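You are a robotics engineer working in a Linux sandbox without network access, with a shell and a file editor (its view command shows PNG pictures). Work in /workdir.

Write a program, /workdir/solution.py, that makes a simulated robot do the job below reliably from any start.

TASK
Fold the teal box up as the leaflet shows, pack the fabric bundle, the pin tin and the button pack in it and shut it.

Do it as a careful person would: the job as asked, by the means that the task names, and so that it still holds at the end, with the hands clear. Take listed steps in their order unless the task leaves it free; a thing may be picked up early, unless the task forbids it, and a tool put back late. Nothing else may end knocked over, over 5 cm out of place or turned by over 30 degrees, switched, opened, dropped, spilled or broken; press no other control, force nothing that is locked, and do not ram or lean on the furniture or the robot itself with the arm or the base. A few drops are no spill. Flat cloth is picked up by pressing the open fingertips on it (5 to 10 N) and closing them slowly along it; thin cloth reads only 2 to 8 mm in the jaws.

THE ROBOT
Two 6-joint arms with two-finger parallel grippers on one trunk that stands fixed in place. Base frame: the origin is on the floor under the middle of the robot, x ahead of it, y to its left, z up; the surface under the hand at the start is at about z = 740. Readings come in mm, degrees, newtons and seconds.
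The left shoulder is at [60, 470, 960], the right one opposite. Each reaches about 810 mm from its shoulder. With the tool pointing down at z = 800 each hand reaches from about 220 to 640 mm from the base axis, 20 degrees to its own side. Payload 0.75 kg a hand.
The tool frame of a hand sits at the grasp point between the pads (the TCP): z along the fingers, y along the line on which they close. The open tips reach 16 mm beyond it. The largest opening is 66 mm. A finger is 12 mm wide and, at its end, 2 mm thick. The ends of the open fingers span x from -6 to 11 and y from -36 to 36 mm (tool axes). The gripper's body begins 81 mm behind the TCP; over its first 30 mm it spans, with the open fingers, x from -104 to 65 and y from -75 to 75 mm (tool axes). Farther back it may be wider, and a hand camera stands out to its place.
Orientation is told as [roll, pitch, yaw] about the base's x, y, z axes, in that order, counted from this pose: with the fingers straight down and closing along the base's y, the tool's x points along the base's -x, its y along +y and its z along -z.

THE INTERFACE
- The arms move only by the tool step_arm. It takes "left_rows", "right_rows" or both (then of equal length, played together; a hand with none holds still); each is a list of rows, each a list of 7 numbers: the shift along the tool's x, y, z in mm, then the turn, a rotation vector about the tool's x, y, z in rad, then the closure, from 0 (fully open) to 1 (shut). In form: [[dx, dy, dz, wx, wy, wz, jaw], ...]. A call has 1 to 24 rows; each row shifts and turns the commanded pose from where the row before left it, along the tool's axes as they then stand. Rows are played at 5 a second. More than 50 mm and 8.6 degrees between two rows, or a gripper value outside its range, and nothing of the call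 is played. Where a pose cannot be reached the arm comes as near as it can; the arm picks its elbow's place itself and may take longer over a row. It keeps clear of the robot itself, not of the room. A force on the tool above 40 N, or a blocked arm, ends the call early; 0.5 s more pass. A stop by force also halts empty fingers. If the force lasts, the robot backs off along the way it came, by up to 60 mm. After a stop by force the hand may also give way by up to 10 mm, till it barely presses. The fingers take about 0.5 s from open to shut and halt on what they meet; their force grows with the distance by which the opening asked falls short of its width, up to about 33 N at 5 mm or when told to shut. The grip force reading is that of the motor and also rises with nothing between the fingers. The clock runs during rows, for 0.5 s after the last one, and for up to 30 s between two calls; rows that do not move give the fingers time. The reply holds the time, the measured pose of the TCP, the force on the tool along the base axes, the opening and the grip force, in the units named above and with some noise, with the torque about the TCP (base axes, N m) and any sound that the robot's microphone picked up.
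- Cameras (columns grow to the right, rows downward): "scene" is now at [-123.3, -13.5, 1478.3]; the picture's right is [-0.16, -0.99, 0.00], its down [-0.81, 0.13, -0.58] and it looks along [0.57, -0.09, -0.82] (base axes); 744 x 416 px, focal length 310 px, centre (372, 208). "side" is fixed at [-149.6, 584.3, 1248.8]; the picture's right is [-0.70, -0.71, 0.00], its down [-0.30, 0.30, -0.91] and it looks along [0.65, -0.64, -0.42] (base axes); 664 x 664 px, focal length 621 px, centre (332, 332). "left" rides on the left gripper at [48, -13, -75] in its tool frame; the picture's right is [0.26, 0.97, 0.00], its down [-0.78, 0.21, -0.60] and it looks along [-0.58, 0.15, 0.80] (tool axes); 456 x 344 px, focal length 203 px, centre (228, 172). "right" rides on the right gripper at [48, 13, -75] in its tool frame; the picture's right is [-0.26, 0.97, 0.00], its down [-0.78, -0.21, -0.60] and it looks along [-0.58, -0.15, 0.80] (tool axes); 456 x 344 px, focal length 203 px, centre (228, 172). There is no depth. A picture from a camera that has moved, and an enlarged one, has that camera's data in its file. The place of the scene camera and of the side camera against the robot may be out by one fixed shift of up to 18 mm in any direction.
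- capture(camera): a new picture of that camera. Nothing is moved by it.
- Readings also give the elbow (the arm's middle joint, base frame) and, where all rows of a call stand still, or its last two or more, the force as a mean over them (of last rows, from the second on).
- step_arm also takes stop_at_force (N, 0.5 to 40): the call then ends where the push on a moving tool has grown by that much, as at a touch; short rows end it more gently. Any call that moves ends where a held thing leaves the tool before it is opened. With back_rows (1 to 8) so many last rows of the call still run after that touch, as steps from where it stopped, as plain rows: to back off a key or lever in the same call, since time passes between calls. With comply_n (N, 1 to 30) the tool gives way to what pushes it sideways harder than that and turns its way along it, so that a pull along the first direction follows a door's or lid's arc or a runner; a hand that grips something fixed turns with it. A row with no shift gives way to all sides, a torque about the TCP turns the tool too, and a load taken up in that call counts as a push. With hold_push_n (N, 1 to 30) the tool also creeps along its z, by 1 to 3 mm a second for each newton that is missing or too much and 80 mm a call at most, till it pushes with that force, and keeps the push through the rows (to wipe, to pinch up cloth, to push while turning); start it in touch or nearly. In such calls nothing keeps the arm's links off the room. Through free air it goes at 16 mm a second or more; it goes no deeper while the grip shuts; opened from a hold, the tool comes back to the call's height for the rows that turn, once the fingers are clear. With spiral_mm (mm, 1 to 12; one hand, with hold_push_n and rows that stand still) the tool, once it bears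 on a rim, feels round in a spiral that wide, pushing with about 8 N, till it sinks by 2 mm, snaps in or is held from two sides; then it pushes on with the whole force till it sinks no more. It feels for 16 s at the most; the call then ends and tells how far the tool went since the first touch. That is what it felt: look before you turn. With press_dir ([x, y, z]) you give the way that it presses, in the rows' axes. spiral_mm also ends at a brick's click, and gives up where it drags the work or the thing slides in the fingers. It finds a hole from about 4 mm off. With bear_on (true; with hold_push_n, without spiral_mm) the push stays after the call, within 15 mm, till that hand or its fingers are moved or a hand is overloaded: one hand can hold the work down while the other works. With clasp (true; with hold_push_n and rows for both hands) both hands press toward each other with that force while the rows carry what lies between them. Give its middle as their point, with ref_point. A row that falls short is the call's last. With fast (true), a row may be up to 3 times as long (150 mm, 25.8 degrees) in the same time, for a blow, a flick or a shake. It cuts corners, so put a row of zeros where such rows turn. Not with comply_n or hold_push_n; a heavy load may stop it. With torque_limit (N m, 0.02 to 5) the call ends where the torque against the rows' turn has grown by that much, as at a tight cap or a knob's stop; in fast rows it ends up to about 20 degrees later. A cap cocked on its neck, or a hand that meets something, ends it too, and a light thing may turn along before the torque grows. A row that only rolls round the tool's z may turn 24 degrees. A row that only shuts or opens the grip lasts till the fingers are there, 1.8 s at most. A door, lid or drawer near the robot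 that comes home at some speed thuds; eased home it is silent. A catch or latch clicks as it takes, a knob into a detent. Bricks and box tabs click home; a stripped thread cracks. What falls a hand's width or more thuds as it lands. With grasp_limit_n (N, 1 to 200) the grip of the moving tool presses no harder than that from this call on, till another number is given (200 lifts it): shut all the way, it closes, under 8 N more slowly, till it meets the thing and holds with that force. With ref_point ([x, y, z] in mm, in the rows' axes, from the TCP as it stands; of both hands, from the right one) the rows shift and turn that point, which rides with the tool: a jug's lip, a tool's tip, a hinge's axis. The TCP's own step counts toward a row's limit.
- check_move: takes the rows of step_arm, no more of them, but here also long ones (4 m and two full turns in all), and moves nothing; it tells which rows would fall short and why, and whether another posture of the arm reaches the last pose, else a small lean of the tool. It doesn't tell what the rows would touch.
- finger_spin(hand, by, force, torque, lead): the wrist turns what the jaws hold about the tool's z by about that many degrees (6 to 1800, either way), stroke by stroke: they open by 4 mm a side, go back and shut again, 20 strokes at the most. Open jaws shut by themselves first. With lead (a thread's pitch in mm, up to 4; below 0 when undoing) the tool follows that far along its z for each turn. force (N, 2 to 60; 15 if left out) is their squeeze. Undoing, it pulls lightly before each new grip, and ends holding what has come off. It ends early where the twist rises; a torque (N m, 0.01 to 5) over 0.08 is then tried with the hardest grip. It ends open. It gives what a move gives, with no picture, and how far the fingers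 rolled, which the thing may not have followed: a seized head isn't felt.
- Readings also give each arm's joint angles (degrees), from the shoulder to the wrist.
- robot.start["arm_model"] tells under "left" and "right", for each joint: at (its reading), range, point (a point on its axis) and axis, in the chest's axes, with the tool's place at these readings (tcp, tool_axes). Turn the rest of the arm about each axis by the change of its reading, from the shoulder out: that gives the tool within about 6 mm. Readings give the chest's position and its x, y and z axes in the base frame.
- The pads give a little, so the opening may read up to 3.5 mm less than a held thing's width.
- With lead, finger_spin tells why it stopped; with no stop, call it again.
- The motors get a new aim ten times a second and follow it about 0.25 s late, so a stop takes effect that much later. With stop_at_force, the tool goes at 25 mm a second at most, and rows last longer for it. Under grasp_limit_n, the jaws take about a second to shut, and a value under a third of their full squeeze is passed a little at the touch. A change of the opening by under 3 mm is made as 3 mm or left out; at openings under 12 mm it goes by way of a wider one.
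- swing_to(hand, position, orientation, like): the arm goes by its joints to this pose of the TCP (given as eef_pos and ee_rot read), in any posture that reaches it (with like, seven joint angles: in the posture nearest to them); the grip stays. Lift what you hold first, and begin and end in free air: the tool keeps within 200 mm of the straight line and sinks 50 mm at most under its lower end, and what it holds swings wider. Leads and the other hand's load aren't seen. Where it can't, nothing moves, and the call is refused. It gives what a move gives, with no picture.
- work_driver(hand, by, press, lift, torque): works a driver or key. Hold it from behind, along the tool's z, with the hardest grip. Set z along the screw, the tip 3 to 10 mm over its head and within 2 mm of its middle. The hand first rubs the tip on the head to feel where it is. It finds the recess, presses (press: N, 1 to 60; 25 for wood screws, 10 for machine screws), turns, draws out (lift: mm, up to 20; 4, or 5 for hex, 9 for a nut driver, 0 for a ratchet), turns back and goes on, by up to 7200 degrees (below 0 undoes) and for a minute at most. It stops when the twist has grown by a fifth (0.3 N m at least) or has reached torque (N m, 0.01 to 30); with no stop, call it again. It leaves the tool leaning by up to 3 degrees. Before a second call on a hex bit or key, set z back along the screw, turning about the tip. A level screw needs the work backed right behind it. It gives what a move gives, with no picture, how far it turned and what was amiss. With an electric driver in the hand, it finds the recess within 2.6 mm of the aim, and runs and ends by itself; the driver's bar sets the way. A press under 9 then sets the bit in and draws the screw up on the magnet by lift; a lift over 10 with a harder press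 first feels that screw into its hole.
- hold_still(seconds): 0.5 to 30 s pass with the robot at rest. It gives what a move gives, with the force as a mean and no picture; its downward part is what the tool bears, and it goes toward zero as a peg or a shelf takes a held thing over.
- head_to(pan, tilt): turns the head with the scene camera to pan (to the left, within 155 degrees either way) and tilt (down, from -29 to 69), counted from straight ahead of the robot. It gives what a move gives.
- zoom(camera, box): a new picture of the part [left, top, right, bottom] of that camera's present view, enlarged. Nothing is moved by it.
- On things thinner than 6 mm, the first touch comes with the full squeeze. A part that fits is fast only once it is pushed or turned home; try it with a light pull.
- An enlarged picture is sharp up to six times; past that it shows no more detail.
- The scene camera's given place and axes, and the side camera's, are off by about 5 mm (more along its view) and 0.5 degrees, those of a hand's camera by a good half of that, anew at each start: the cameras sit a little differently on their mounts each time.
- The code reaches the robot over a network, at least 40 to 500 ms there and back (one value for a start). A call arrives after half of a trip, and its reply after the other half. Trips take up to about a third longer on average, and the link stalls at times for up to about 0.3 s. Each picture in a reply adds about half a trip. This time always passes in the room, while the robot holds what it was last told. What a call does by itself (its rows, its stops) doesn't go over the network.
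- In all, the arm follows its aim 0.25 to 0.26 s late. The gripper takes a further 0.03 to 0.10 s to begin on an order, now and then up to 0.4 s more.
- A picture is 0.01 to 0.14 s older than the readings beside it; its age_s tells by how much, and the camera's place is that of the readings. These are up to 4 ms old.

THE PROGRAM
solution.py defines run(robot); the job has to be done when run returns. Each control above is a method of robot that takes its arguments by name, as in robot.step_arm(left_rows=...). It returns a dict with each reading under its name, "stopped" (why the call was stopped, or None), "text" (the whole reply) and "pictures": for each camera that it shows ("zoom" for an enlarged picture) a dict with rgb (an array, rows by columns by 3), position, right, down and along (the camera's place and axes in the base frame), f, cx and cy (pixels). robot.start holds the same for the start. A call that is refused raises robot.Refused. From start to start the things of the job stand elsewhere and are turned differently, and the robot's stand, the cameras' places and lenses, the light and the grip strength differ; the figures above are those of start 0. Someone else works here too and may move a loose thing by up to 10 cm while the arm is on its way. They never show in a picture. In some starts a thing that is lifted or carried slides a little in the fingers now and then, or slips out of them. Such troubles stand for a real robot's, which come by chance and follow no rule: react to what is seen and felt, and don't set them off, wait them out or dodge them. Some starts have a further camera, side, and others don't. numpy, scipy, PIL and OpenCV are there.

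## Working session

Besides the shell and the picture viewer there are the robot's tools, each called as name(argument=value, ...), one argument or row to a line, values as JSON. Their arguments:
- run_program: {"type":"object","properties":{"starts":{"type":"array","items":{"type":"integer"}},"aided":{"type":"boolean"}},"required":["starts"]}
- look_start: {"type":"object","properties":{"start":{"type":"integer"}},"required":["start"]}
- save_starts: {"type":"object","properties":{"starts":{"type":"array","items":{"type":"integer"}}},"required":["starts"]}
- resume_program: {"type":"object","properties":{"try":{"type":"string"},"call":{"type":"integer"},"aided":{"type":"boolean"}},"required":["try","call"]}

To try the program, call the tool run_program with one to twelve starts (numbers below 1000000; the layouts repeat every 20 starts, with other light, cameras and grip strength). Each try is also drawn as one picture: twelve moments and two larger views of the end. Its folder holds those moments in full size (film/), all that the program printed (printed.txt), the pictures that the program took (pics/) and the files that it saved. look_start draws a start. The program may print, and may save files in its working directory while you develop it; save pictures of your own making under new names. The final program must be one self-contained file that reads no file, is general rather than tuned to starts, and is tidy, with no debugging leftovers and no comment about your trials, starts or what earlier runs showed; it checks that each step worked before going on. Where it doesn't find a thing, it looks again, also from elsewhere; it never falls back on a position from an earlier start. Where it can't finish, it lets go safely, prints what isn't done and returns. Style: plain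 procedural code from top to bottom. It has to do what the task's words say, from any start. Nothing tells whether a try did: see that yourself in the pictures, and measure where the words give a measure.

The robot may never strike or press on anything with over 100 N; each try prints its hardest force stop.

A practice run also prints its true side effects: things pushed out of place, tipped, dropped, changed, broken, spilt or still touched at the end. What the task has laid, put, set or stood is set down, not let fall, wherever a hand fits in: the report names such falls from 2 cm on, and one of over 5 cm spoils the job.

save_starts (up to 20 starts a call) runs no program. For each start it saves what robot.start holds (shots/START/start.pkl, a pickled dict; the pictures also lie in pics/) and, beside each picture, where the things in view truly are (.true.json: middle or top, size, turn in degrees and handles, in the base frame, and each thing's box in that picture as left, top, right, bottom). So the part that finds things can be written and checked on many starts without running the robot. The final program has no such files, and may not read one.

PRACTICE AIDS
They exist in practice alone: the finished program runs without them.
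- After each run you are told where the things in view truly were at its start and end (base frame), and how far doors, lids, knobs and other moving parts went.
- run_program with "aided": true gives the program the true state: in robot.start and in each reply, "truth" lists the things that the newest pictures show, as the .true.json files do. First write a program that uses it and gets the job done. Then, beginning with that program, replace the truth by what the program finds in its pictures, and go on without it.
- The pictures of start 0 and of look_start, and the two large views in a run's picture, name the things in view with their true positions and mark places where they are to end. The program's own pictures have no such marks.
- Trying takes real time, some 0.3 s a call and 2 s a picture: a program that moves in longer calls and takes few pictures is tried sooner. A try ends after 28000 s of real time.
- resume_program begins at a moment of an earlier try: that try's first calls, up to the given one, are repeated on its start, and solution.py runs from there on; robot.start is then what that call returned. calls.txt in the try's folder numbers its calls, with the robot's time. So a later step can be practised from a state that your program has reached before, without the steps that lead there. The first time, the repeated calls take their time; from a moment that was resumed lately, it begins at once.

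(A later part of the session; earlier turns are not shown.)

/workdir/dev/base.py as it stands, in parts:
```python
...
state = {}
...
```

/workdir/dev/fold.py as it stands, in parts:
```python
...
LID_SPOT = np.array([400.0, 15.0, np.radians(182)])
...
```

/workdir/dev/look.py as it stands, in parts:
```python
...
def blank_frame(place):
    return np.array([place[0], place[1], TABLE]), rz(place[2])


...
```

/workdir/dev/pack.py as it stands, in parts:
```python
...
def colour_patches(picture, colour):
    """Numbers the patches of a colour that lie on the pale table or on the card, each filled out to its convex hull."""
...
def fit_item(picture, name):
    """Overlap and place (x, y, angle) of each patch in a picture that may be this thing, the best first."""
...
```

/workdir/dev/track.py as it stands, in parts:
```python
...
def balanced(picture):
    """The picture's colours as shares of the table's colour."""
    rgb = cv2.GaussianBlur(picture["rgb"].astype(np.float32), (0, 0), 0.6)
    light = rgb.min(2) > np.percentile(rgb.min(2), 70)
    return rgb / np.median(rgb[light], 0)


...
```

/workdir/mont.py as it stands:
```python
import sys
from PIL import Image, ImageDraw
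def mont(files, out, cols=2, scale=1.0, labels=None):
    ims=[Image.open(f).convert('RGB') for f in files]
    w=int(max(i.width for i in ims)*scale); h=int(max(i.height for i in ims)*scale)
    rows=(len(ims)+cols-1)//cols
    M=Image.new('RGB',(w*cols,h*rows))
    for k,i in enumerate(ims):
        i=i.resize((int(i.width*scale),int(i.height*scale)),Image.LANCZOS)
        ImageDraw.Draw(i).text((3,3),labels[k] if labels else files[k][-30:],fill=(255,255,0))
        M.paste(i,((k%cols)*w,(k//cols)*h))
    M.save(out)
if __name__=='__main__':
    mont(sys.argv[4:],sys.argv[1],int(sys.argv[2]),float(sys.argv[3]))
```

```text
truly, parts that move: teal box right front ear turns from 90 (shut) to 0 (open) degrees: -0 at the start, -17.2 to 144.9 on the way, 89.6 at the end; teal box right side turns from 90 (shut) to 0 (open) degrees: -0 at the start, -0 to 142.3 on the way, 89.6 at the end; teal box front wall turns from 90 (shut) to 0 (open) degrees: -0 at the start, -0 to 90.6 on the way, 89.5 at the end; teal box wall top turns from 90 (shut) to 0 (open) degrees: -0 at the start, -0 to 96.1 on the way, 85.2 at the end; teal box inner wall turns from 90 (shut) to 0 (open) degrees: -0 at the start, -0 to 109.4 on the way, 94 at the end; teal box right back ear turns from 90 (shut) to 0 (open) degrees: 0 at the start, -17.2 to 142.3 on the way, 89.4 at the end; teal box left front ear turns from 90 (shut) to 0 (open) degrees: -0 at the start, -5.2 to 142.7 on the way, 89.6 at the end; teal box back wall turns from 90 (shut) to 0 (open) degrees: -0 at the start, -2.1 to 90.5 on the way, 87.5 at the end
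Done: find the flat box.
Done: fold up the sides.
Done: fold in the ears.
Done: fold and latch the front wall.
Done: fold the back wall, the wings and the flap.
Done: pack the three things.
Done: shut the lid.

start 83: the program ran to its end; ended at 1121 s after 572 calls; force stops 0; side effects: none; picture: runs/080_start83/film.png
truly, at the start (base frame, mm): teal box middle [370.0, -107.0, 741.0], turned -163.0 degrees; fabric bundle middle [359.0, 263.0, 749.0], turned -89.0 degrees; teal box inside top [371.0, -109.0, 743.0], turned -163.0 degrees; pin tin middle [476.0, 234.0, 749.0], turned -4.0 degrees; button pack middle [497.0, 338.0, 749.0], turned 134.0 degrees; teal box right front ear middle [235.0, -31.0, 741.0], turned to -0.0 degrees (shut 90.0, open 0.0); teal box front wall middle [337.0, 0.0, 741.0], turned to -0.0 degrees (shut 90.0, open 0.0); teal box wall top middle [329.0, 28.0, 741.0], turned to -0.0 degrees (shut 90.0, open 0.0); teal box inner wall middle [320.0, 55.0, 741.0], turned to -0.0 degrees (shut 90.0, open 0.0); teal box right side middle [268.0, -138.0, 741.0], turned to -0.0 degrees (shut 90.0, open 0.0); teal box left front ear middle [439.0, 32.0, 741.0], turned to -0.0 degrees (shut 90.0, open 0.0); teal box left side middle [473.0, -75.0, 741.0], turned to -0.0 degrees (shut 90.0, open 0.0); teal box right back ear middle [301.0, -245.0, 741.0], turned to 0.0 degrees (shut 90.0, open 0.0); teal box back wall middle [403.0, -214.0, 741.0], turned to -0.0 degrees (shut 90.0, open 0.0); teal box left back ear middle [505.0, -182.0, 741.0], turned to 0.0 degrees (shut 90.0, open 0.0)
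truly, at the end (base frame, mm): teal box middle [400.0, 34.0, 741.0], turned -176.0 degrees; fabric bundle middle [397.0, 0.0, 752.0], turned 4.0 degrees; teal box inside top [400.0, 32.0, 743.0], turned -176.0 degrees; pin tin middle [424.0, 60.0, 752.0], turned -63.0 degrees; button pack middle [363.0, 59.0, 752.0], turned -177.0 degrees; folded yellow t-shirt middle [368.0, -653.0, 771.0], turned -89.0 degrees; folded yellow t-shirt middle [366.0, -650.0, 750.0], turned -91.0 degrees; teal box wall top middle [394.0, 117.0, 793.0], turned to 82.6 degrees (shut 90.0, open 0.0); teal box front wall middle [394.0, 121.0, 767.0], turned to 89.5 degrees (shut 90.0, open 0.0); teal box inner wall middle [394.0, 113.0, 768.0], turned to 96.6 degrees (shut 90.0, open 0.0); teal box right front ear middle [342.0, 114.0, 767.0], turned to 89.6 degrees (shut 90.0, open 0.0); teal box lid flap middle [395.0, 109.0, 772.0], turned to 87.4 degrees (shut 90.0, open 0.0); teal box left front ear middle [446.0, 121.0, 767.0], turned to 89.6 degrees (shut 90.0, open 0.0); thread cone middle [645.0, 615.0, 771.0], turned -90.0 degrees; teal box lid middle [400.0, 27.0, 793.0], turned to 92.3 degrees (shut 90.0, open 0.0); teal box right lid wing middle [323.0, 25.0, 773.0], turned to 90.8 degrees (shut 90.0, open 0.0)
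truly, parts that move: teal box right front ear turns from 90 (shut) to 0 (open) degrees: -0 at the start, -22.2 to 145.8 on the way, 89.6 at the end; teal box front wall turns from 90 (shut) to 0 (open) degrees: -0 at the start, -0 to 90.6 on the way, 89.5 at the end; teal box wall top turns from 90 (shut) to 0 (open) degrees: -0 at the start, -0.1 to 96.8 on the way, 82.6 at the end; teal box inner wall turns from 90 (shut) to 0 (open) degrees: -0 at the start, -0 to 109.4 on the way, 96.6 at the end; teal box right side turns from 90 (shut) to 0 (open) degrees: -0 at the start, -0 to 144.1 on the way, 88.9 at the end; teal box left front ear turns from 90 (shut) to 0 (open) degrees: -0 at the start, -4.4 to 140.8 on the way, 89.6 at the end; teal box left side turns from 90 (shut) to 0 (open) degrees: -0 at the start, -0 to 136.7 on the way, 88.8 at the end; teal box right back ear turns from 90 (shut) to 0 (open) degrees: 0 at the start, -22.1 to 144.1 on the way, 89.4 at the end
Done: find the flat box.
Done: fold up the sides.
Done: fold in the ears.
Done: fold and latch the front wall.
Done: fold the back wall, the wings and the flap.
Done: pack the three things.
Done: shut the lid.

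start 84: the program ran to its end; ended at 1077 s after 594 calls; force stops 0; side effects: none; picture: runs/080_start84/film.png
truly, at the start (base frame, mm): teal box middle [463.0, -91.0, 741.0], turned -167.0 degrees; fabric bundle middle [265.0, 226.0, 749.0], turned -151.0 degrees; teal box inside top [463.0, -93.0, 743.0], turned -167.0 degrees; pin tin middle [370.0, 362.0, 749.0], turned -96.0 degrees; button pack middle [470.0, 261.0, 749.0], turned -87.0 degrees; teal box right front ear middle [333.0, -6.0, 741.0], turned to -0.0 degrees (shut 90.0, open 0.0); teal box right side middle [359.0, -116.0, 741.0], turned to -0.0 degrees (shut 90.0, open 0.0); teal box front wall middle [437.0, 18.0, 741.0], turned to -0.0 degrees (shut 90.0, open 0.0); teal box wall top middle [431.0, 46.0, 741.0], turned to -0.0 degrees (shut 90.0, open 0.0); teal box inner wall middle [424.0, 74.0, 741.0], turned to -0.0 degrees (shut 90.0, open 0.0); teal box right back ear middle [384.0, -225.0, 741.0], turned to 0.0 degrees (shut 90.0, open 0.0); teal box back wall middle [489.0, -201.0, 741.0], turned to -0.0 degrees (shut 90.0, open 0.0); teal box left front ear middle [541.0, 43.0, 741.0], turned to -0.0 degrees (shut 90.0, open 0.0); teal box left side middle [567.0, -67.0, 741.0], turned to -0.0 degrees (shut 90.0, open 0.0); teal box left back ear middle [593.0, -176.0, 741.0], turned to 0.0 degrees (shut 90.0, open 0.0); teal box right lid wing middle [420.0, -330.0, 741.0], turned to 0.0 degrees (shut 90.0, open 0.0)
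truly, at the end (base frame, mm): teal box middle [396.0, 38.0, 741.0], turned -178.0 degrees; fabric bundle middle [399.0, 5.0, 752.0], turned 2.0 degrees; teal box inside top [396.0, 36.0, 743.0], turned -178.0 degrees; pin tin middle [419.0, 64.0, 752.0], turned -153.0 degrees; button pack middle [360.0, 64.0, 752.0], turned 2.0 degrees; folded yellow t-shirt middle [368.0, -653.0, 771.0], turned -89.0 degrees; folded yellow t-shirt middle [366.0, -650.0, 750.0], turned -91.0 degrees; teal box wall top middle [394.0, 121.0, 793.0], turned to 78.7 degrees (shut 90.0, open 0.0); teal box front wall middle [393.0, 124.0, 767.0], turned to 89.6 degrees (shut 90.0, open 0.0); teal box lid flap middle [394.0, 113.0, 776.0], turned to 88.4 degrees (shut 90.0, open 0.0); teal box right front ear middle [341.0, 119.0, 767.0], turned to 89.6 degrees (shut 90.0, open 0.0); teal box inner wall middle [394.0, 117.0, 769.0], turned to 100.3 degrees (shut 90.0, open 0.0); teal box left front ear middle [446.0, 123.0, 767.0], turned to 89.6 degrees (shut 90.0, open 0.0); thread cone middle [645.0, 615.0, 771.0], turned -90.0 degrees; teal box lid middle [397.0, 30.0, 795.0], turned to 91.1 degrees (shut 90.0, open 0.0); teal box right lid wing middle [320.0, 32.0, 775.0], turned to 91.3 degrees (shut 90.0, open 0.0)
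truly, parts that move: teal box right front ear turns from 90 (shut) to 0 (open) degrees: -0 at the start, -19.7 to 146.9 on the way, 89.6 at the end; teal box right side turns from 90 (shut) to 0 (open) degrees: -0 at the start, -0 to 143.2 on the way, 88.7 at the end; teal box front wall turns from 90 (shut) to 0 (open) degrees: -0 at the start, -0.5 to 90.6 on the way, 89.6 at the end; teal box wall top turns from 90 (shut) to 0 (open) degrees: -0 at the start, -0.1 to 92.6 on the way, 78.7 at the end; teal box inner wall turns from 90 (shut) to 0 (open) degrees: -0 at the start, -0 to 110 on the way, 100.3 at the end; teal box right back ear turns from 90 (shut) to 0 (open) degrees: 0 at the start, -19.7 to 143.3 on the way, 89.4 at the end; teal box back wall turns from 90 (shut) to 0 (open) degrees: -0 at the start, -2.1 to 90.5 on the way, 87.4 at the end; teal box left front ear turns from 90 (shut) to 0 (open) degrees: -0 at the start, -1.1 to 141.8 on the way, 89.6 at the end
Done: find the flat box.
Done: fold up the sides.
Done: fold in the ears.
Done: fold and latch the front wall.
Done: fold the back wall, the wings and the flap.
Done: pack the three things.
Done: shut the lid.

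start 85: the program ran to its end; ended at 1197 s after 582 calls; force stops 0; side effects: none; picture: runs/080_start85/film.png
truly, at the start (base frame, mm): teal box middle [451.0, -65.0, 741.0], turned -179.0 degrees; fabric bundle middle [325.0, 285.0, 749.0], turned -36.0 degrees; teal box inside top [451.0, -66.0, 743.0], turned -179.0 degrees; pin tin middle [316.0, 384.0, 749.0], turned -123.0 degrees; button pack middle [514.0, 348.0, 749.0], turned -106.0 degrees; teal box right side middle [344.0, -66.0, 741.0], turned to -0.0 degrees (shut 90.0, open 0.0); teal box right front ear middle [343.0, 47.0, 741.0], turned to -0.0 degrees (shut 90.0, open 0.0); teal box right back ear middle [345.0, -177.0, 741.0], turned to 0.0 degrees (shut 90.0, open 0.0); teal box front wall middle [450.0, 48.0, 741.0], turned to -0.0 degrees (shut 90.0, open 0.0); teal box wall top middle [450.0, 76.0, 741.0], turned to -0.0 degrees (shut 90.0, open 0.0); teal box inner wall middle [449.0, 105.0, 741.0], turned to -0.0 degrees (shut 90.0, open 0.0); teal box back wall middle [452.0, -177.0, 741.0], turned to -0.0 degrees (shut 90.0, open 0.0); teal box right lid wing middle [356.0, -288.0, 741.0], turned to 0.0 degrees (shut 90.0, open 0.0); teal box left side middle [558.0, -64.0, 741.0], turned to -0.0 degrees (shut 90.0, open 0.0); teal box left front ear middle [557.0, 49.0, 741.0], turned to -0.0 degrees (shut 90.0, open 0.0); teal box lid middle [453.0, -284.0, 741.0], turned to 0.0 degrees (shut 90.0, open 0.0)
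truly, at the end (base frame, mm): teal box middle [399.0, 40.0, 741.0], turned -177.0 degrees; fabric bundle middle [399.0, 12.0, 752.0], turned -177.0 degrees; teal box inside top [399.0, 39.0, 743.0], turned -177.0 degrees; pin tin middle [423.0, 69.0, 752.0], turned 158.0 degrees; button pack middle [360.0, 70.0, 752.0], turned -177.0 degrees; folded yellow t-shirt middle [368.0, -603.0, 771.0], turned -89.0 degrees; folded yellow t-shirt middle [366.0, -600.0, 750.0], turned -91.0 degrees; teal box wall top middle [395.0, 124.0, 793.0], turned to 83.1 degrees (shut 90.0, open 0.0); teal box front wall middle [395.0, 127.0, 767.0], turned to 89.5 degrees (shut 90.0, open 0.0); teal box right front ear middle [342.0, 121.0, 767.0], turned to 89.6 degrees (shut 90.0, open 0.0); teal box inner wall middle [395.0, 120.0, 768.0], turned to 96.1 degrees (shut 90.0, open 0.0); teal box left front ear middle [447.0, 127.0, 767.0], turned to 89.6 degrees (shut 90.0, open 0.0); teal box lid flap middle [395.0, 115.0, 767.0], turned to 85.9 degrees (shut 90.0, open 0.0); teal box lid middle [400.0, 33.0, 790.0], turned to 93.9 degrees (shut 90.0, open 0.0); teal box right side middle [318.0, 36.0, 767.0], turned to 89.6 degrees (shut 90.0, open 0.0); teal box right lid wing middle [323.0, 32.0, 770.0], turned to 91.8 degrees (shut 90.0, open 0.0)
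truly, parts that move: teal box right side turns from 90 (shut) to 0 (open) degrees: -0 at the start, -0 to 142.3 on the way, 89.6 at the end; teal box right front ear turns from 90 (shut) to 0 (open) degrees: -0 at the start, -17.1 to 143.3 on the way, 89.6 at the end; teal box right back ear turns from 90 (shut) to 0 (open) degrees: 0 at the start, -17 to 140.3 on the way, 89.4 at the end; teal box front wall turns from 90 (shut) to 0 (open) degrees: -0 at the start, -0 to 90.7 on the way, 89.5 at the end; teal box wall top turns from 90 (shut) to 0 (open) degrees: -0 at the start, -0.2 to 96.1 on the way, 83.1 at the end; teal box inner wall turns from 90 (shut) to 0 (open) degrees: -0 at the start, -0 to 107.5 on the way, 96.1 at the end; teal box back wall turns from 90 (shut) to 0 (open) degrees: -0 at the start, -2.1 to 90.5 on the way, 87.6 at the end; teal box right lid wing turns from 90 (shut) to 0 (open) degrees: 0 at the start, 0 to 155.6 on the way, 91.8 at the end
Done: find the flat box.
Done: fold up the sides.
Done: fold in the ears.
Done: fold and latch the front wall.
Done: fold the back wall, the wings and the flap.
A step failed and is taken up again: the fabric bundle is no longer under the fingers
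Done: pack the three things.
Done: shut the lid.

start 86: the program ran to its end; ended at 1183 s after 533 calls; force stops 0; side effects: none; picture: runs/080_start86/film.png
truly, at the start (base frame, mm): teal box middle [403.0, -74.0, 741.0], turned -171.0 degrees; fabric bundle middle [332.0, 257.0, 749.0], turned -170.0 degrees; teal box inside top [403.0, -76.0, 743.0], turned -171.0 degrees; pin tin middle [535.0, 265.0, 749.0], turned -1.0 degrees; button pack middle [460.0, 231.0, 749.0], turned -98.0 degrees; teal box right side middle [297.0, -91.0, 741.0], turned to -0.0 degrees (shut 90.0, open 0.0); teal box front wall middle [385.0, 37.0, 741.0], turned to -0.0 degrees (shut 90.0, open 0.0); teal box right front ear middle [279.0, 20.0, 741.0], turned to -0.0 degrees (shut 90.0, open 0.0); teal box back wall middle [420.0, -185.0, 741.0], turned to -0.0 degrees (shut 90.0, open 0.0); teal box right back ear middle [315.0, -201.0, 741.0], turned to 0.0 degrees (shut 90.0, open 0.0); teal box wall top middle [380.0, 65.0, 741.0], turned to -0.0 degrees (shut 90.0, open 0.0); teal box left side middle [508.0, -57.0, 741.0], turned to -0.0 degrees (shut 90.0, open 0.0); teal box inner wall middle [376.0, 93.0, 741.0], turned to -0.0 degrees (shut 90.0, open 0.0); teal box left front ear middle [490.0, 54.0, 741.0], turned to -0.0 degrees (shut 90.0, open 0.0); teal box left back ear middle [526.0, -167.0, 741.0], turned to 0.0 degrees (shut 90.0, open 0.0); teal box lid middle [437.0, -291.0, 741.0], turned to 0.0 degrees (shut 90.0, open 0.0)
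truly, at the end (base frame, mm): teal box middle [405.0, 32.0, 741.0], turned -177.0 degrees; fabric bundle middle [403.0, 4.0, 752.0], turned -176.0 degrees; teal box inside top [405.0, 30.0, 743.0], turned -177.0 degrees; pin tin middle [429.0, 61.0, 752.0], turned -60.0 degrees; button pack middle [367.0, 62.0, 752.0], turned 4.0 degrees; folded yellow t-shirt middle [368.0, -653.0, 771.0], turned -89.0 degrees; folded yellow t-shirt middle [366.0, -650.0, 750.0], turned -91.0 degrees; teal box wall top middle [400.0, 115.0, 793.0], turned to 81.6 degrees (shut 90.0, open 0.0); teal box front wall middle [400.0, 118.0, 767.0], turned to 89.5 degrees (shut 90.0, open 0.0); teal box right front ear middle [348.0, 112.0, 767.0], turned to 89.6 degrees (shut 90.0, open 0.0); teal box inner wall middle [400.0, 111.0, 768.0], turned to 97.5 degrees (shut 90.0, open 0.0); teal box lid flap middle [401.0, 107.0, 771.0], turned to 87.1 degrees (shut 90.0, open 0.0); teal box left front ear middle [452.0, 118.0, 767.0], turned to 89.6 degrees (shut 90.0, open 0.0); thread cone middle [645.0, 615.0, 771.0], turned -90.0 degrees; teal box lid middle [405.0, 25.0, 792.0], turned to 92.6 degrees (shut 90.0, open 0.0); teal box right side middle [323.0, 27.0, 767.0], turned to 89.4 degrees (shut 90.0, open 0.0)
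truly, parts that move: teal box right side turns from 90 (shut) to 0 (open) degrees: -0 at the start, -0 to 143.8 on the way, 89.4 at the end; teal box front wall turns from 90 (shut) to 0 (open) degrees: -0 at the start, -0 to 90.6 on the way, 89.5 at the end; teal box right front ear turns from 90 (shut) to 0 (open) degrees: -0 at the start, -21.3 to 147.1 on the way, 89.6 at the end; teal box back wall turns from 90 (shut) to 0 (open) degrees: -0 at the start, -2 to 90.5 on the way, 87.5 at the end; teal box right back ear turns from 90 (shut) to 0 (open) degrees: 0 at the start, -21.2 to 142.5 on the way, 89.4 at the end; teal box wall top turns from 90 (shut) to 0 (open) degrees: -0 at the start, -0 to 94.4 on the way, 81.6 at the end; teal box left side turns from 90 (shut) to 0 (open) degrees: -0 at the start, -0 to 136.4 on the way, 88.8 at the end; teal box inner wall turns from 90 (shut) to 0 (open) degrees: -0 at the start, -0 to 108.1 on the way, 97.5 at the end
Done: find the flat box.
Done: fold up the sides.
Done: fold in the ears.
Done: fold and latch the front wall.
Done: fold the back wall, the wings and the flap.
Done: pack the three things.
Done: shut the lid.

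start 87: the program ran to its end; ended at 1047 s after 565 calls; force stops 0; side effects: none; picture: runs/080_start87/film.png
truly, at the start (base frame, mm): teal box middle [336.0, -103.0, 741.0], turned -126.0 degrees; fabric bundle middle [247.0, 299.0, 749.0], turned 159.0 degrees; teal box inside top [337.0, -104.0, 743.0], turned -126.0 degrees; pin tin middle [349.0, 299.0, 749.0], turned 171.0 degrees; button pack middle [464.0, 263.0, 749.0], turned 75.0 degrees; teal box left side middle [399.0, -17.0, 741.0], turned to -0.0 degrees (shut 90.0, open 0.0); teal box left front ear middle [308.0, 50.0, 741.0], turned to -0.0 degrees (shut 90.0, open 0.0); teal box front wall middle [245.0, -37.0, 741.0], turned to -0.0 degrees (shut 90.0, open 0.0); teal box wall top middle [222.0, -20.0, 741.0], turned to -0.0 degrees (shut 90.0, open 0.0); teal box left back ear middle [489.0, -83.0, 741.0], turned to 0.0 degrees (shut 90.0, open 0.0); teal box back wall middle [426.0, -169.0, 741.0], turned to -0.0 degrees (shut 90.0, open 0.0); teal box inner wall middle [199.0, -3.0, 741.0], turned to -0.0 degrees (shut 90.0, open 0.0); teal box right side middle [272.0, -190.0, 741.0], turned to -0.0 degrees (shut 90.0, open 0.0); teal box right front ear middle [182.0, -123.0, 741.0], turned to -0.0 degrees (shut 90.0, open 0.0); teal box right back ear middle [362.0, -255.0, 741.0], turned to 0.0 degrees (shut 90.0, open 0.0); teal box left lid wing middle [572.0, -157.0, 741.0], turned to 0.0 degrees (shut 90.0, open 0.0)
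truly, at the end (base frame, mm): teal box middle [396.0, 34.0, 741.0], turned -177.0 degrees; fabric bundle middle [397.0, 2.0, 752.0], turned 3.0 degrees; teal box inside top [396.0, 32.0, 743.0], turned -177.0 degrees; pin tin middle [418.0, 64.0, 752.0], turned 102.0 degrees; button pack middle [360.0, 63.0, 752.0], turned -177.0 degrees; folded yellow t-shirt middle [318.0, -653.0, 771.0], turned -89.0 degrees; folded yellow t-shirt middle [316.0, -650.0, 750.0], turned -91.0 degrees; teal box wall top middle [392.0, 117.0, 793.0], turned to 84.8 degrees (shut 90.0, open 0.0); teal box front wall middle [392.0, 121.0, 767.0], turned to 89.5 degrees (shut 90.0, open 0.0); teal box right front ear middle [340.0, 115.0, 767.0], turned to 89.6 degrees (shut 90.0, open 0.0); teal box inner wall middle [392.0, 114.0, 768.0], turned to 94.4 degrees (shut 90.0, open 0.0); teal box lid flap middle [393.0, 109.0, 770.0], turned to 86.7 degrees (shut 90.0, open 0.0); teal box left front ear middle [444.0, 120.0, 767.0], turned to 89.6 degrees (shut 90.0, open 0.0); thread cone middle [595.0, 615.0, 771.0], turned -90.0 degrees; teal box lid middle [397.0, 27.0, 792.0], turned to 93.0 degrees (shut 90.0, open 0.0); teal box right side middle [315.0, 30.0, 767.0], turned to 89.5 degrees (shut 90.0, open 0.0)
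truly, parts that move: teal box left side turns from 90 (shut) to 0 (open) degrees: -0 at the start, -0 to 136 on the way, 88.9 at the end; teal box left front ear turns from 90 (shut) to 0 (open) degrees: -0 at the start, -3 to 142 on the way, 89.6 at the end; teal box front wall turns from 90 (shut) to 0 (open) degrees: -0 at the start, -0 to 90.8 on the way, 89.5 at the end; teal box wall top turns from 90 (shut) to 0 (open) degrees: -0 at the start, -0.1 to 96.9 on the way, 84.8 at the end; teal box left back ear turns from 90 (shut) to 0 (open) degrees: 0 at the start, -3 to 142.3 on the way, 89.4 at the end; teal box back wall turns from 90 (shut) to 0 (open) degrees: -0 at the start, -2.1 to 90.5 on the way, 87.6 at the end; teal box inner wall turns from 90 (shut) to 0 (open) degrees: -0 at the start, -0 to 107.4 on the way, 94.4 at the end; teal box right side turns from 90 (shut) to 0 (open) degrees: -0 at the start, -0 to 144.3 on the way, 89.5 at the end
Done: find the flat box.
Done: fold up the sides.
Done: fold in the ears.
Done: fold and latch the front wall.
Done: fold the back wall, the wings and the flap.
Done: pack the three things.
Done: shut the lid.

start 88: the program ran to its end; ended at 1109 s after 586 calls; force stops 0; side effects: none; picture: runs/080_start88/film.png
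truly, at the start (base frame, mm): teal box middle [347.0, -41.0, 741.0], turned -142.0 degrees; fabric bundle middle [267.0, 383.0, 749.0], turned -145.0 degrees; teal box inside top [348.0, -42.0, 743.0], turned -142.0 degrees; pin tin middle [361.0, 314.0, 749.0], turned -98.0 degrees; button pack middle [477.0, 330.0, 749.0], turned -21.0 degrees; teal box left side middle [431.0, 25.0, 741.0], turned to -0.0 degrees (shut 90.0, open 0.0); teal box front wall middle [278.0, 48.0, 741.0], turned to -0.0 degrees (shut 90.0, open 0.0); teal box back wall middle [416.0, -129.0, 741.0], turned to -0.0 degrees (shut 90.0, open 0.0); teal box right side middle [262.0, -107.0, 741.0], turned to -0.0 degrees (shut 90.0, open 0.0); teal box wall top middle [260.0, 71.0, 741.0], turned to -0.0 degrees (shut 90.0, open 0.0); teal box left front ear middle [362.0, 114.0, 741.0], turned to -0.0 degrees (shut 90.0, open 0.0); teal box left back ear middle [500.0, -63.0, 741.0], turned to 0.0 degrees (shut 90.0, open 0.0); teal box inner wall middle [243.0, 93.0, 741.0], turned to -0.0 degrees (shut 90.0, open 0.0); teal box right back ear middle [331.0, -195.0, 741.0], turned to 0.0 degrees (shut 90.0, open 0.0); teal box lid middle [481.0, -214.0, 741.0], turned to 0.0 degrees (shut 90.0, open 0.0); teal box left lid wing middle [560.0, -157.0, 741.0], turned to 0.0 degrees (shut 90.0, open 0.0)
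truly, at the end (base frame, mm): teal box middle [397.0, 33.0, 741.0], turned -177.0 degrees; fabric bundle middle [397.0, 3.0, 752.0], turned 3.0 degrees; teal box inside top [397.0, 31.0, 743.0], turned -177.0 degrees; pin tin middle [422.0, 65.0, 752.0], turned -168.0 degrees; button pack middle [360.0, 60.0, 752.0], turned 3.0 degrees; folded yellow t-shirt middle [368.0, -603.0, 771.0], turned -89.0 degrees; folded yellow t-shirt middle [366.0, -600.0, 750.0], turned -91.0 degrees; teal box wall top middle [393.0, 116.0, 793.0], turned to 82.4 degrees (shut 90.0, open 0.0); teal box front wall middle [393.0, 119.0, 767.0], turned to 89.5 degrees (shut 90.0, open 0.0); teal box right front ear middle [341.0, 113.0, 767.0], turned to 89.6 degrees (shut 90.0, open 0.0); teal box inner wall middle [393.0, 112.0, 768.0], turned to 96.7 degrees (shut 90.0, open 0.0); teal box lid flap middle [394.0, 108.0, 774.0], turned to 87.8 degrees (shut 90.0, open 0.0); teal box left front ear middle [446.0, 118.0, 767.0], turned to 89.6 degrees (shut 90.0, open 0.0); teal box lid middle [398.0, 25.0, 794.0], turned to 91.8 degrees (shut 90.0, open 0.0); teal box right lid wing middle [321.0, 25.0, 774.0], turned to 91.9 degrees (shut 90.0, open 0.0); teal box right side middle [316.0, 29.0, 767.0], turned to 89.5 degrees (shut 90.0, open 0.0)
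truly, parts that move: teal box left side turns from 90 (shut) to 0 (open) degrees: -0 at the start, -0 to 136.3 on the way, 88.8 at the end; teal box front wall turns from 90 (shut) to 0 (open) degrees: -0 at the start, -0 to 90.6 on the way, 89.5 at the end; teal box back wall turns from 90 (shut) to 0 (open) degrees: -0 at the start, -2 to 90.5 on the way, 87.5 at the end; teal box right side turns from 90 (shut) to 0 (open) degrees: -0 at the start, -0 to 143.1 on the way, 89.5 at the end; teal box wall top turns from 90 (shut) to 0 (open) degrees: -0 at the start, -0.1 to 96.9 on the way, 82.4 at the end; teal box left front ear turns from 90 (shut) to 0 (open) degrees: -0 at the start, -3.6 to 144.5 on the way, 89.6 at the end; teal box left back ear turns from 90 (shut) to 0 (open) degrees: 0 at the start, -3.6 to 141.1 on the way, 89.4 at the end; teal box inner wall turns from 90 (shut) to 0 (open) degrees: -0 at the start, -0 to 109.2 on the way, 96.7 at the end
Done: find the flat box.
Done: fold up the sides.
Done: fold in the ears.
Done: fold and latch the front wall.
Done: fold the back wall, the wings and the flap.
Done: pack the three things.
Done: shut the lid.

start 89: the program ran to its end; ended at 1158 s after 605 calls; force stops 0; side effects: none; picture: runs/080_start89/film.png
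truly, at the start (base frame, mm): teal box middle [395.0, -74.0, 741.0], turned -144.0 degrees; fabric bundle middle [379.0, 308.0, 749.0], turned 80.0 degrees; teal box inside top [396.0, -75.0, 743.0], turned -144.0 degrees; pin tin middle [261.0, 245.0, 749.0], turned 22.0 degrees; button pack middle [676.0, 257.0, 749.0], turned 98.0 degrees; teal box front wall middle [330.0, 17.0, 741.0], turned to -0.0 degrees (shut 90.0, open 0.0); teal box right side middle [308.0, -136.0, 741.0], turned to -0.0 degrees (shut 90.0, open 0.0); teal box wall top middle [313.0, 41.0, 741.0], turned to -0.0 degrees (shut 90.0, open 0.0); teal box right front ear middle [243.0, -45.0, 741.0], turned to -0.0 degrees (shut 90.0, open 0.0); teal box inner wall middle [296.0, 64.0, 741.0], turned to -0.0 degrees (shut 90.0, open 0.0); teal box left side middle [482.0, -11.0, 741.0], turned to -0.0 degrees (shut 90.0, open 0.0); teal box left front ear middle [416.0, 80.0, 741.0], turned to -0.0 degrees (shut 90.0, open 0.0); teal box back wall middle [461.0, -165.0, 741.0], turned to -0.0 degrees (shut 90.0, open 0.0); teal box right back ear middle [374.0, -227.0, 741.0], turned to 0.0 degrees (shut 90.0, open 0.0); teal box left back ear middle [548.0, -102.0, 741.0], turned to 0.0 degrees (shut 90.0, open 0.0); teal box lid middle [524.0, -252.0, 741.0], turned to 0.0 degrees (shut 90.0, open 0.0)
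truly, at the end (base frame, mm): teal box middle [395.0, 24.0, 741.0], turned -179.0 degrees; fabric bundle middle [393.0, -8.0, 752.0], turned -179.0 degrees; teal box inside top [395.0, 23.0, 743.0], turned -179.0 degrees; pin tin middle [419.0, 54.0, 752.0], turned -73.0 degrees; button pack middle [401.0, 377.0, 749.0], turned 89.0 degrees; teal box lid flap middle [401.0, -210.0, 907.0], turned to 67.9 degrees (shut 90.0, open 0.0); folded yellow t-shirt middle [418.0, -703.0, 771.0], turned -89.0 degrees; folded yellow t-shirt middle [416.0, -700.0, 750.0], turned -91.0 degrees; teal box lid middle [399.0, -160.0, 831.0], turned to 5.9 degrees (shut 90.0, open 0.0); teal box wall top middle [393.0, 108.0, 793.0], turned to 79.6 degrees (shut 90.0, open 0.0); teal box right lid wing middle [323.0, -151.0, 847.0], turned to 92.4 degrees (shut 90.0, open 0.0); teal box front wall middle [393.0, 111.0, 767.0], turned to 89.5 degrees (shut 90.0, open 0.0); teal box right front ear middle [340.0, 106.0, 768.0], turned to 89.6 degrees (shut 90.0, open 0.0); teal box inner wall middle [393.0, 104.0, 769.0], turned to 99.4 degrees (shut 90.0, open 0.0); teal box left lid wing middle [475.0, -147.0, 847.0], turned to 93.1 degrees (shut 90.0, open 0.0); teal box left front ear middle [446.0, 109.0, 768.0], turned to 89.6 degrees (shut 90.0, open 0.0)
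truly, parts that move: teal box front wall turns from 90 (shut) to 0 (open) degrees: -0 at the start, -0 to 90.8 on the way, 89.5 at the end; teal box right side turns from 90 (shut) to 0 (open) degrees: -0 at the start, -0 to 143 on the way, 88.7 at the end; teal box wall top turns from 90 (shut) to 0 (open) degrees: -0 at the start, -0.1 to 94.5 on the way, 79.6 at the end; teal box right front ear turns from 90 (shut) to 0 (open) degrees: -0 at the start, -19.1 to 145.3 on the way, 89.6 at the end; teal box inner wall turns from 90 (shut) to 0 (open) degrees: -0 at the start, -0 to 109.6 on the way, 99.4 at the end; teal box left side turns from 90 (shut) to 0 (open) degrees: -0 at the start, -0 to 137 on the way, 88.7 at the end; teal box left front ear turns from 90 (shut) to 0 (open) degrees: -0 at the start, -5.1 to 141.9 on the way, 89.6 at the end; teal box back wall turns from 90 (shut) to 0 (open) degrees: -0 at the start, -2.1 to 88.9 on the way, 38.7 at the end
Done: find the flat box.
Done: fold up the sides.
Done: fold in the ears.
Done: fold and latch the front wall.
Done: fold the back wall, the wings and the flap.
A step failed and is taken up again: the button pack is no longer under the fingers
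A step failed and is taken up again: the button pack is no longer under the fingers
A step failed and is taken up again: the button pack is no longer under the fingers
A step failed and is taken up again: the button pack is no longer under the fingers
A step failed and is taken up again: the button pack is no longer under the fingers
Stopped, as the button pack isn't in the box. Not done: pack the three things; shut the lid.
```

```bash
cd /workdir; cat pic.py; ls runs/080_start89/pics | tail -130 | grep png | tr '\n' ' '; echo; ls runs/080_start81/pics | grep png | tail -24 | tr '\n' ' '
```

```text
#!/usr/bin/env python3
"""pic.py RUN START cols scale call... : montage (/tmp/m.png) of the zoom/capture pictures taken at these calls"""
import sys,glob
from mont import mont
d=f'runs/{sys.argv[1]}_start{sys.argv[2]}'
calls=[int(l.split()[0]) for l in open(d+'/calls.txt') if l.split()[-1] in('zoom','capture')]
files=sorted((f for f in glob.glob(d+'/pics/*.png') if int(f.split('/')[-1].split('_')[0])>0),key=lambda f:int(f.split('/')[-1].split('_')[0]))
m=dict(zip(calls[-len(files):],files[-len(calls):]))
want=[int(x) for x in sys.argv[5:]]
mont([m[c] for c in want],'/tmp/m.png',int(sys.argv[3]),float(sys.argv[4]),[str(c) for c in want]); print(len(calls),len(files))
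482_scene.png 483_zoom.png 487_zoom.png 488_zoom.png 489_left.png 495_left.png 503_zoom.png 504_zoom.png 515_scene.png 516_zoom.png 518_scene.png 519_zoom.png 522_zoom.png 523_zoom.png 524_left.png 532_left.png 541_zoom.png 542_zoom.png 555_scene.png 556_zoom.png 558_zoom.png 559_zoom.png 560_left.png 565_left.png 570_zoom.png 571_zoom.png 572_zoom.png 574_scene.png 575_zoom.png 578_zoom.png 579_zoom.png 580_left.png 586_left.png 591_zoom.png 592_zoom.png 593_zoom.png 595_scene.png 596_zoom.png 598_zoom.png 599_zoom.png 600_left.png 607_left.png 612_zoom.png 613_zoom.png 614_zoom.png 616_scene.png 617_zoom.png 619_zoom.png 620_zoom.png 621_left.png 625_left.png 630_zoom.png 631_zoom.png 632_zoom.png 634_scene.png 635_zoom.png 637_zoom.png 638_zoom.png 639_left.png 645_left.png 650_zoom.png 651_zoom.png 652_zoom.png 654_scene.png 655_zoom.png 
568_scene.png 569_zoom.png 570_zoom.png 572_zoom.png 573_zoom.png 574_left.png 581_left.png 588_zoom.png 589_zoom.png 601_scene.png 602_zoom.png 604_scene.png 605_zoom.png 606_zoom.png 608_scene.png 609_zoom.png 611_scene.png 612_zoom.png 613_zoom.png 614_zoom.png 615_zoom.png 637_zoom.png 638_zoom.png 639_zoom.png 
```

View /workdir/runs/080_start81/film.png

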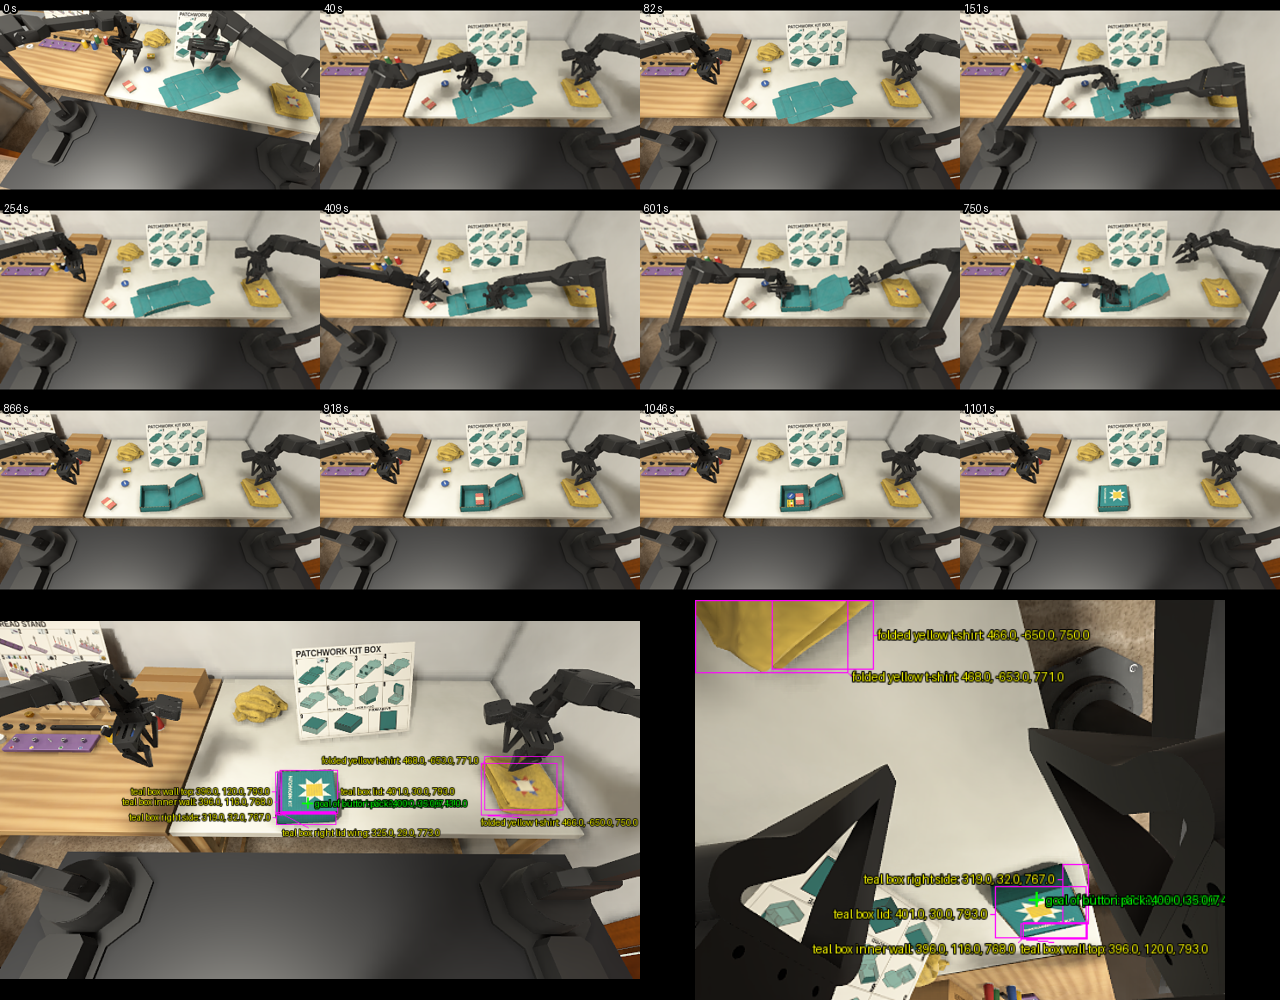

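```bash
cd /workdir && python3 -c "
from mont import mont
n=['532_left','560_left','565_left','586_left','607_left','645_left']
mont(['runs/080_start89/pics/'+x+'.png' for x in n],'/tmp/m.png',3,1.0,n)"; cat runs/080_start89/pics/565_left.json; cat dev/ti.py | head -30
```

```text
{"position": [385.7, 421.1, 859.5], "right": [0.9626, 0.2701, 0.0209], "down": [0.202, -0.7669, 0.6091], "along": [0.1806, -0.5822, -0.7928], "f": 203.4, "cx": 228.0, "cy": 172.0, "age_s": 0.037}import sys,pickle,time,json,glob,numpy as np,cv2
G={'__name__':'x'}; exec(''.join(open(f'/workdir/dev/{p}.py').read() for p in('base','look','track','fold','pack')),G)
np.set_printoptions(precision=0,suppress=True,linewidth=200)
G['state']['box']=G['blank_frame'](G['LID_SPOT'])
for s in range(20):
    st=pickle.load(open(f'shots/{s}/start.pkl','rb')); T={}
    for f in glob.glob(f'shots/{s}/pics/*.true.json'): T.update({t['name']:t for t in json.load(open(f))['things']})
    o=[]
    for n in G['ITEMS']:
        t=T.get(n); o.append(f"| {t and np.array(t['centre'][:2])}")
        for cam in('scene','left'):
            p=dict(st['pictures'][cam]); p['at']=np.array(p['position']); p['axes']=np.array([p['right'],p['down'],p['along']]).T
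            fits=G['fit_item'](p,n)
            o.append(cam[0]+':'+','.join(f"{a:.2f}"+(f"@{np.linalg.norm(x[:2]-t['centre'][:2]):.0f}" if t else '')+(f"/{(np.degrees(x[2])-t['yaw']+90)%180-90:.0f}" if t and n!='pin tin' and k==0 else '') for k,(a,x) in enumerate(fits[:3]) if k==0 or (t and np.linalg.norm(x[:2]-fits[0][1][:2])>30)))
    print(s,*o)
```

View /tmp/m.png

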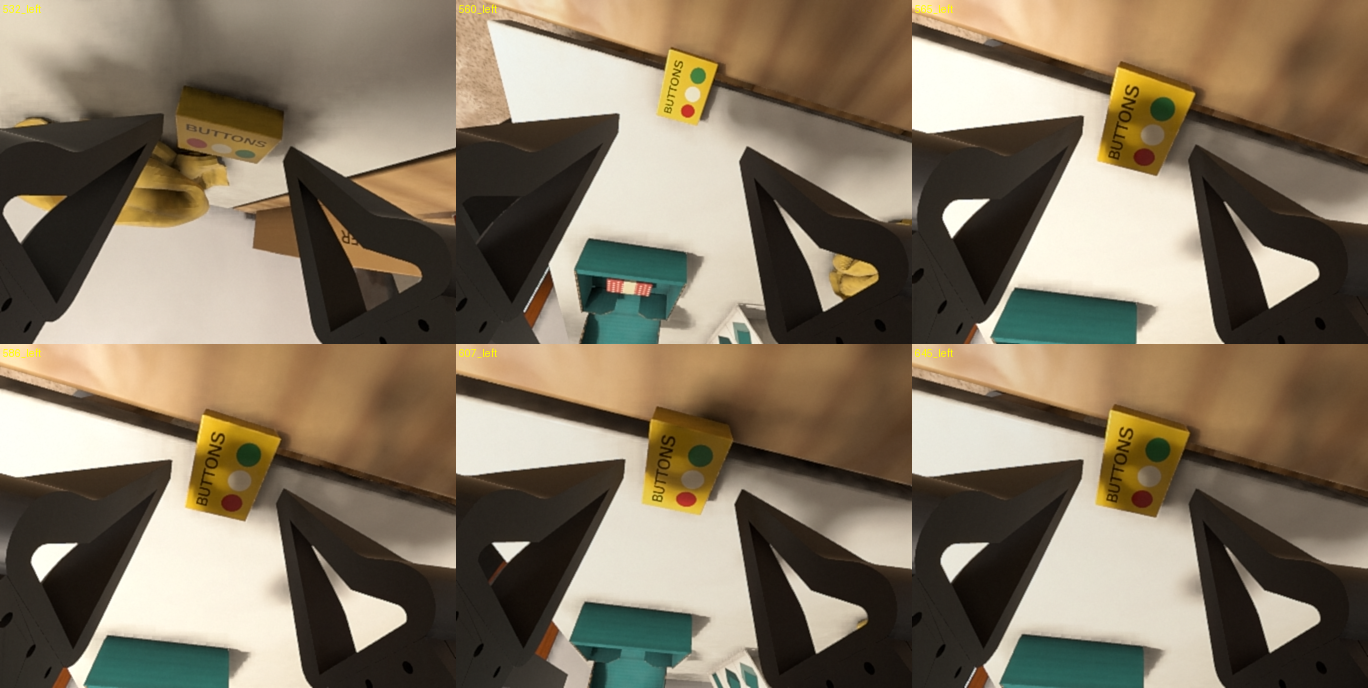

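```bash
cd /workdir && cat > /tmp/q3.py <<'E'
import sys,pickle,time,json,glob,numpy as np,cv2
from PIL import Image
exec(''.join(open(f'/workdir/dev/{p}.py').read() for p in('base','look','track','fold','pack')))
np.set_printoptions(precision=1,suppress=True,linewidth=200)
state['box']=blank_frame(LID_SPOT)
def load(f):
    p=json.load(open(f+'.json')); p['rgb']=np.array(Image.open(f+'.png').convert('RGB')); p['at']=np.array(p['position']); p['axes']=np.array([p['right'],p['down'],p['along']]).T; return p
ims=[]
for n in ['532_left','560_left','565_left','586_left','607_left','645_left']:
    p=load('runs/080_start89/pics/'+n); print(n,[(round(a,2),x) for a,x in fit_item(p,'button pack')[:2]])
    rgb = balanced(p); r, g, b = np.moveaxis(rgb / (rgb.mean(2, keepdims=True) + 0.03), 2, 0)
    m=np.minimum(r,g)-b
    im=p['rgb'].copy(); im[m>0.45,2]=255; im[colour_patches(p,'yellow')>0,1]=255; ims.append(im)
    print('  wood',np.round([m[20,200],m[40,330],(r-g)[20,200],(r-g)[40,330]],2).tolist(),'pack',np.round([m[85,215],(r-g)[85,215],m[75,245],(r-g)[75,245]],2).tolist())
Image.fromarray(np.vstack([np.hstack(ims[:3]),np.hstack(ims[3:])])).resize((1026,516)).save('/tmp/m.png')
E
python3 /tmp/q3.py; python3 - <<'E'
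import json,glob
for s in range(20):
    T={}
    for f in glob.glob(f'/workdir/shots/{s}/pics/*.true.json'): T.update({t['name']:t for t in json.load(open(f))['things']})
    print(s,[int(T[n]['centre'][1]) for n in('fabric bundle','pin tin','button pack','folded yellow t-shirt') if n in T],end='; ')
E
```

```text
532_left [(np.float64(0.6), array([678.9, 252.9,   1.8]))]
  wood [0.05000000074505806, 0.029999999329447746, 0.029999999329447746, 0.019999999552965164] pack [0.09000000357627869, 0.05999999865889549, 0.07000000029802322, 0.05000000074505806]
560_left [(np.float64(0.92), array([405.1, 372.9,   1.5])), (np.float64(0.34), array([ 214.1, -128.6,    1.3]))]
  wood [0.23999999463558197, 0.28999999165534973, 0.20999999344348907, 0.30000001192092896] pack [0.7400000095367432, 0.10000000149011612, -0.03999999910593033, -0.6600000262260437]
565_left []
  wood [0.23999999463558197, 0.2800000011920929, 0.23000000417232513, 0.25] pack [0.9599999785423279, 0.33000001311302185, 0.6600000262260437, 0.46000000834465027]
586_left [(np.float64(0.21), array([237.6, -69.9,   1.3]))]
  wood [0.25, 0.2800000011920929, 0.23999999463558197, 0.23999999463558197] pack [0.949999988079071, 0.27000001072883606, 0.30000001192092896, 0.27000001072883606]
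607_left [(np.float64(0.31), array([231.7, -74.3,   1.2]))]
  wood [0.23999999463558197, 0.28999999165534973, 0.23999999463558197, 0.25] pack [0.9800000190734863, 0.3700000047683716, 0.699999988079071, 0.44999998807907104]
645_left [(np.float64(0.29), array([240.2, -55.1,   1.3]))]
  wood [0.23999999463558197, 0.28999999165534973, 0.25, 0.25] pack [1.0, 0.3799999952316284, 0.699999988079071, 0.47999998927116394]
0 [253, 271, 171]; 1 [307, 231, 239]; 2 [280, 275, 262]; 3 [262, 234, 337]; 4 [226, 362, 261]; 5 [285, 384, 348]; 6 [257, 265, 231]; 7 [299, 299, 263]; 8 [383, 314, 330]; 9 [308, 245, 257]; 10 [343, 245, 306]; 11 [382, 397, 428]; 12 [267, 272, 304]; 13 [321, 309, 246]; 14 [333, 225, 261]; 15 [271, 249, 303]; 16 [347, 360, 270]; 17 [365, 376, 291]; 18 [315, 303, 315]; 19 [243, 271, 360]; 
```

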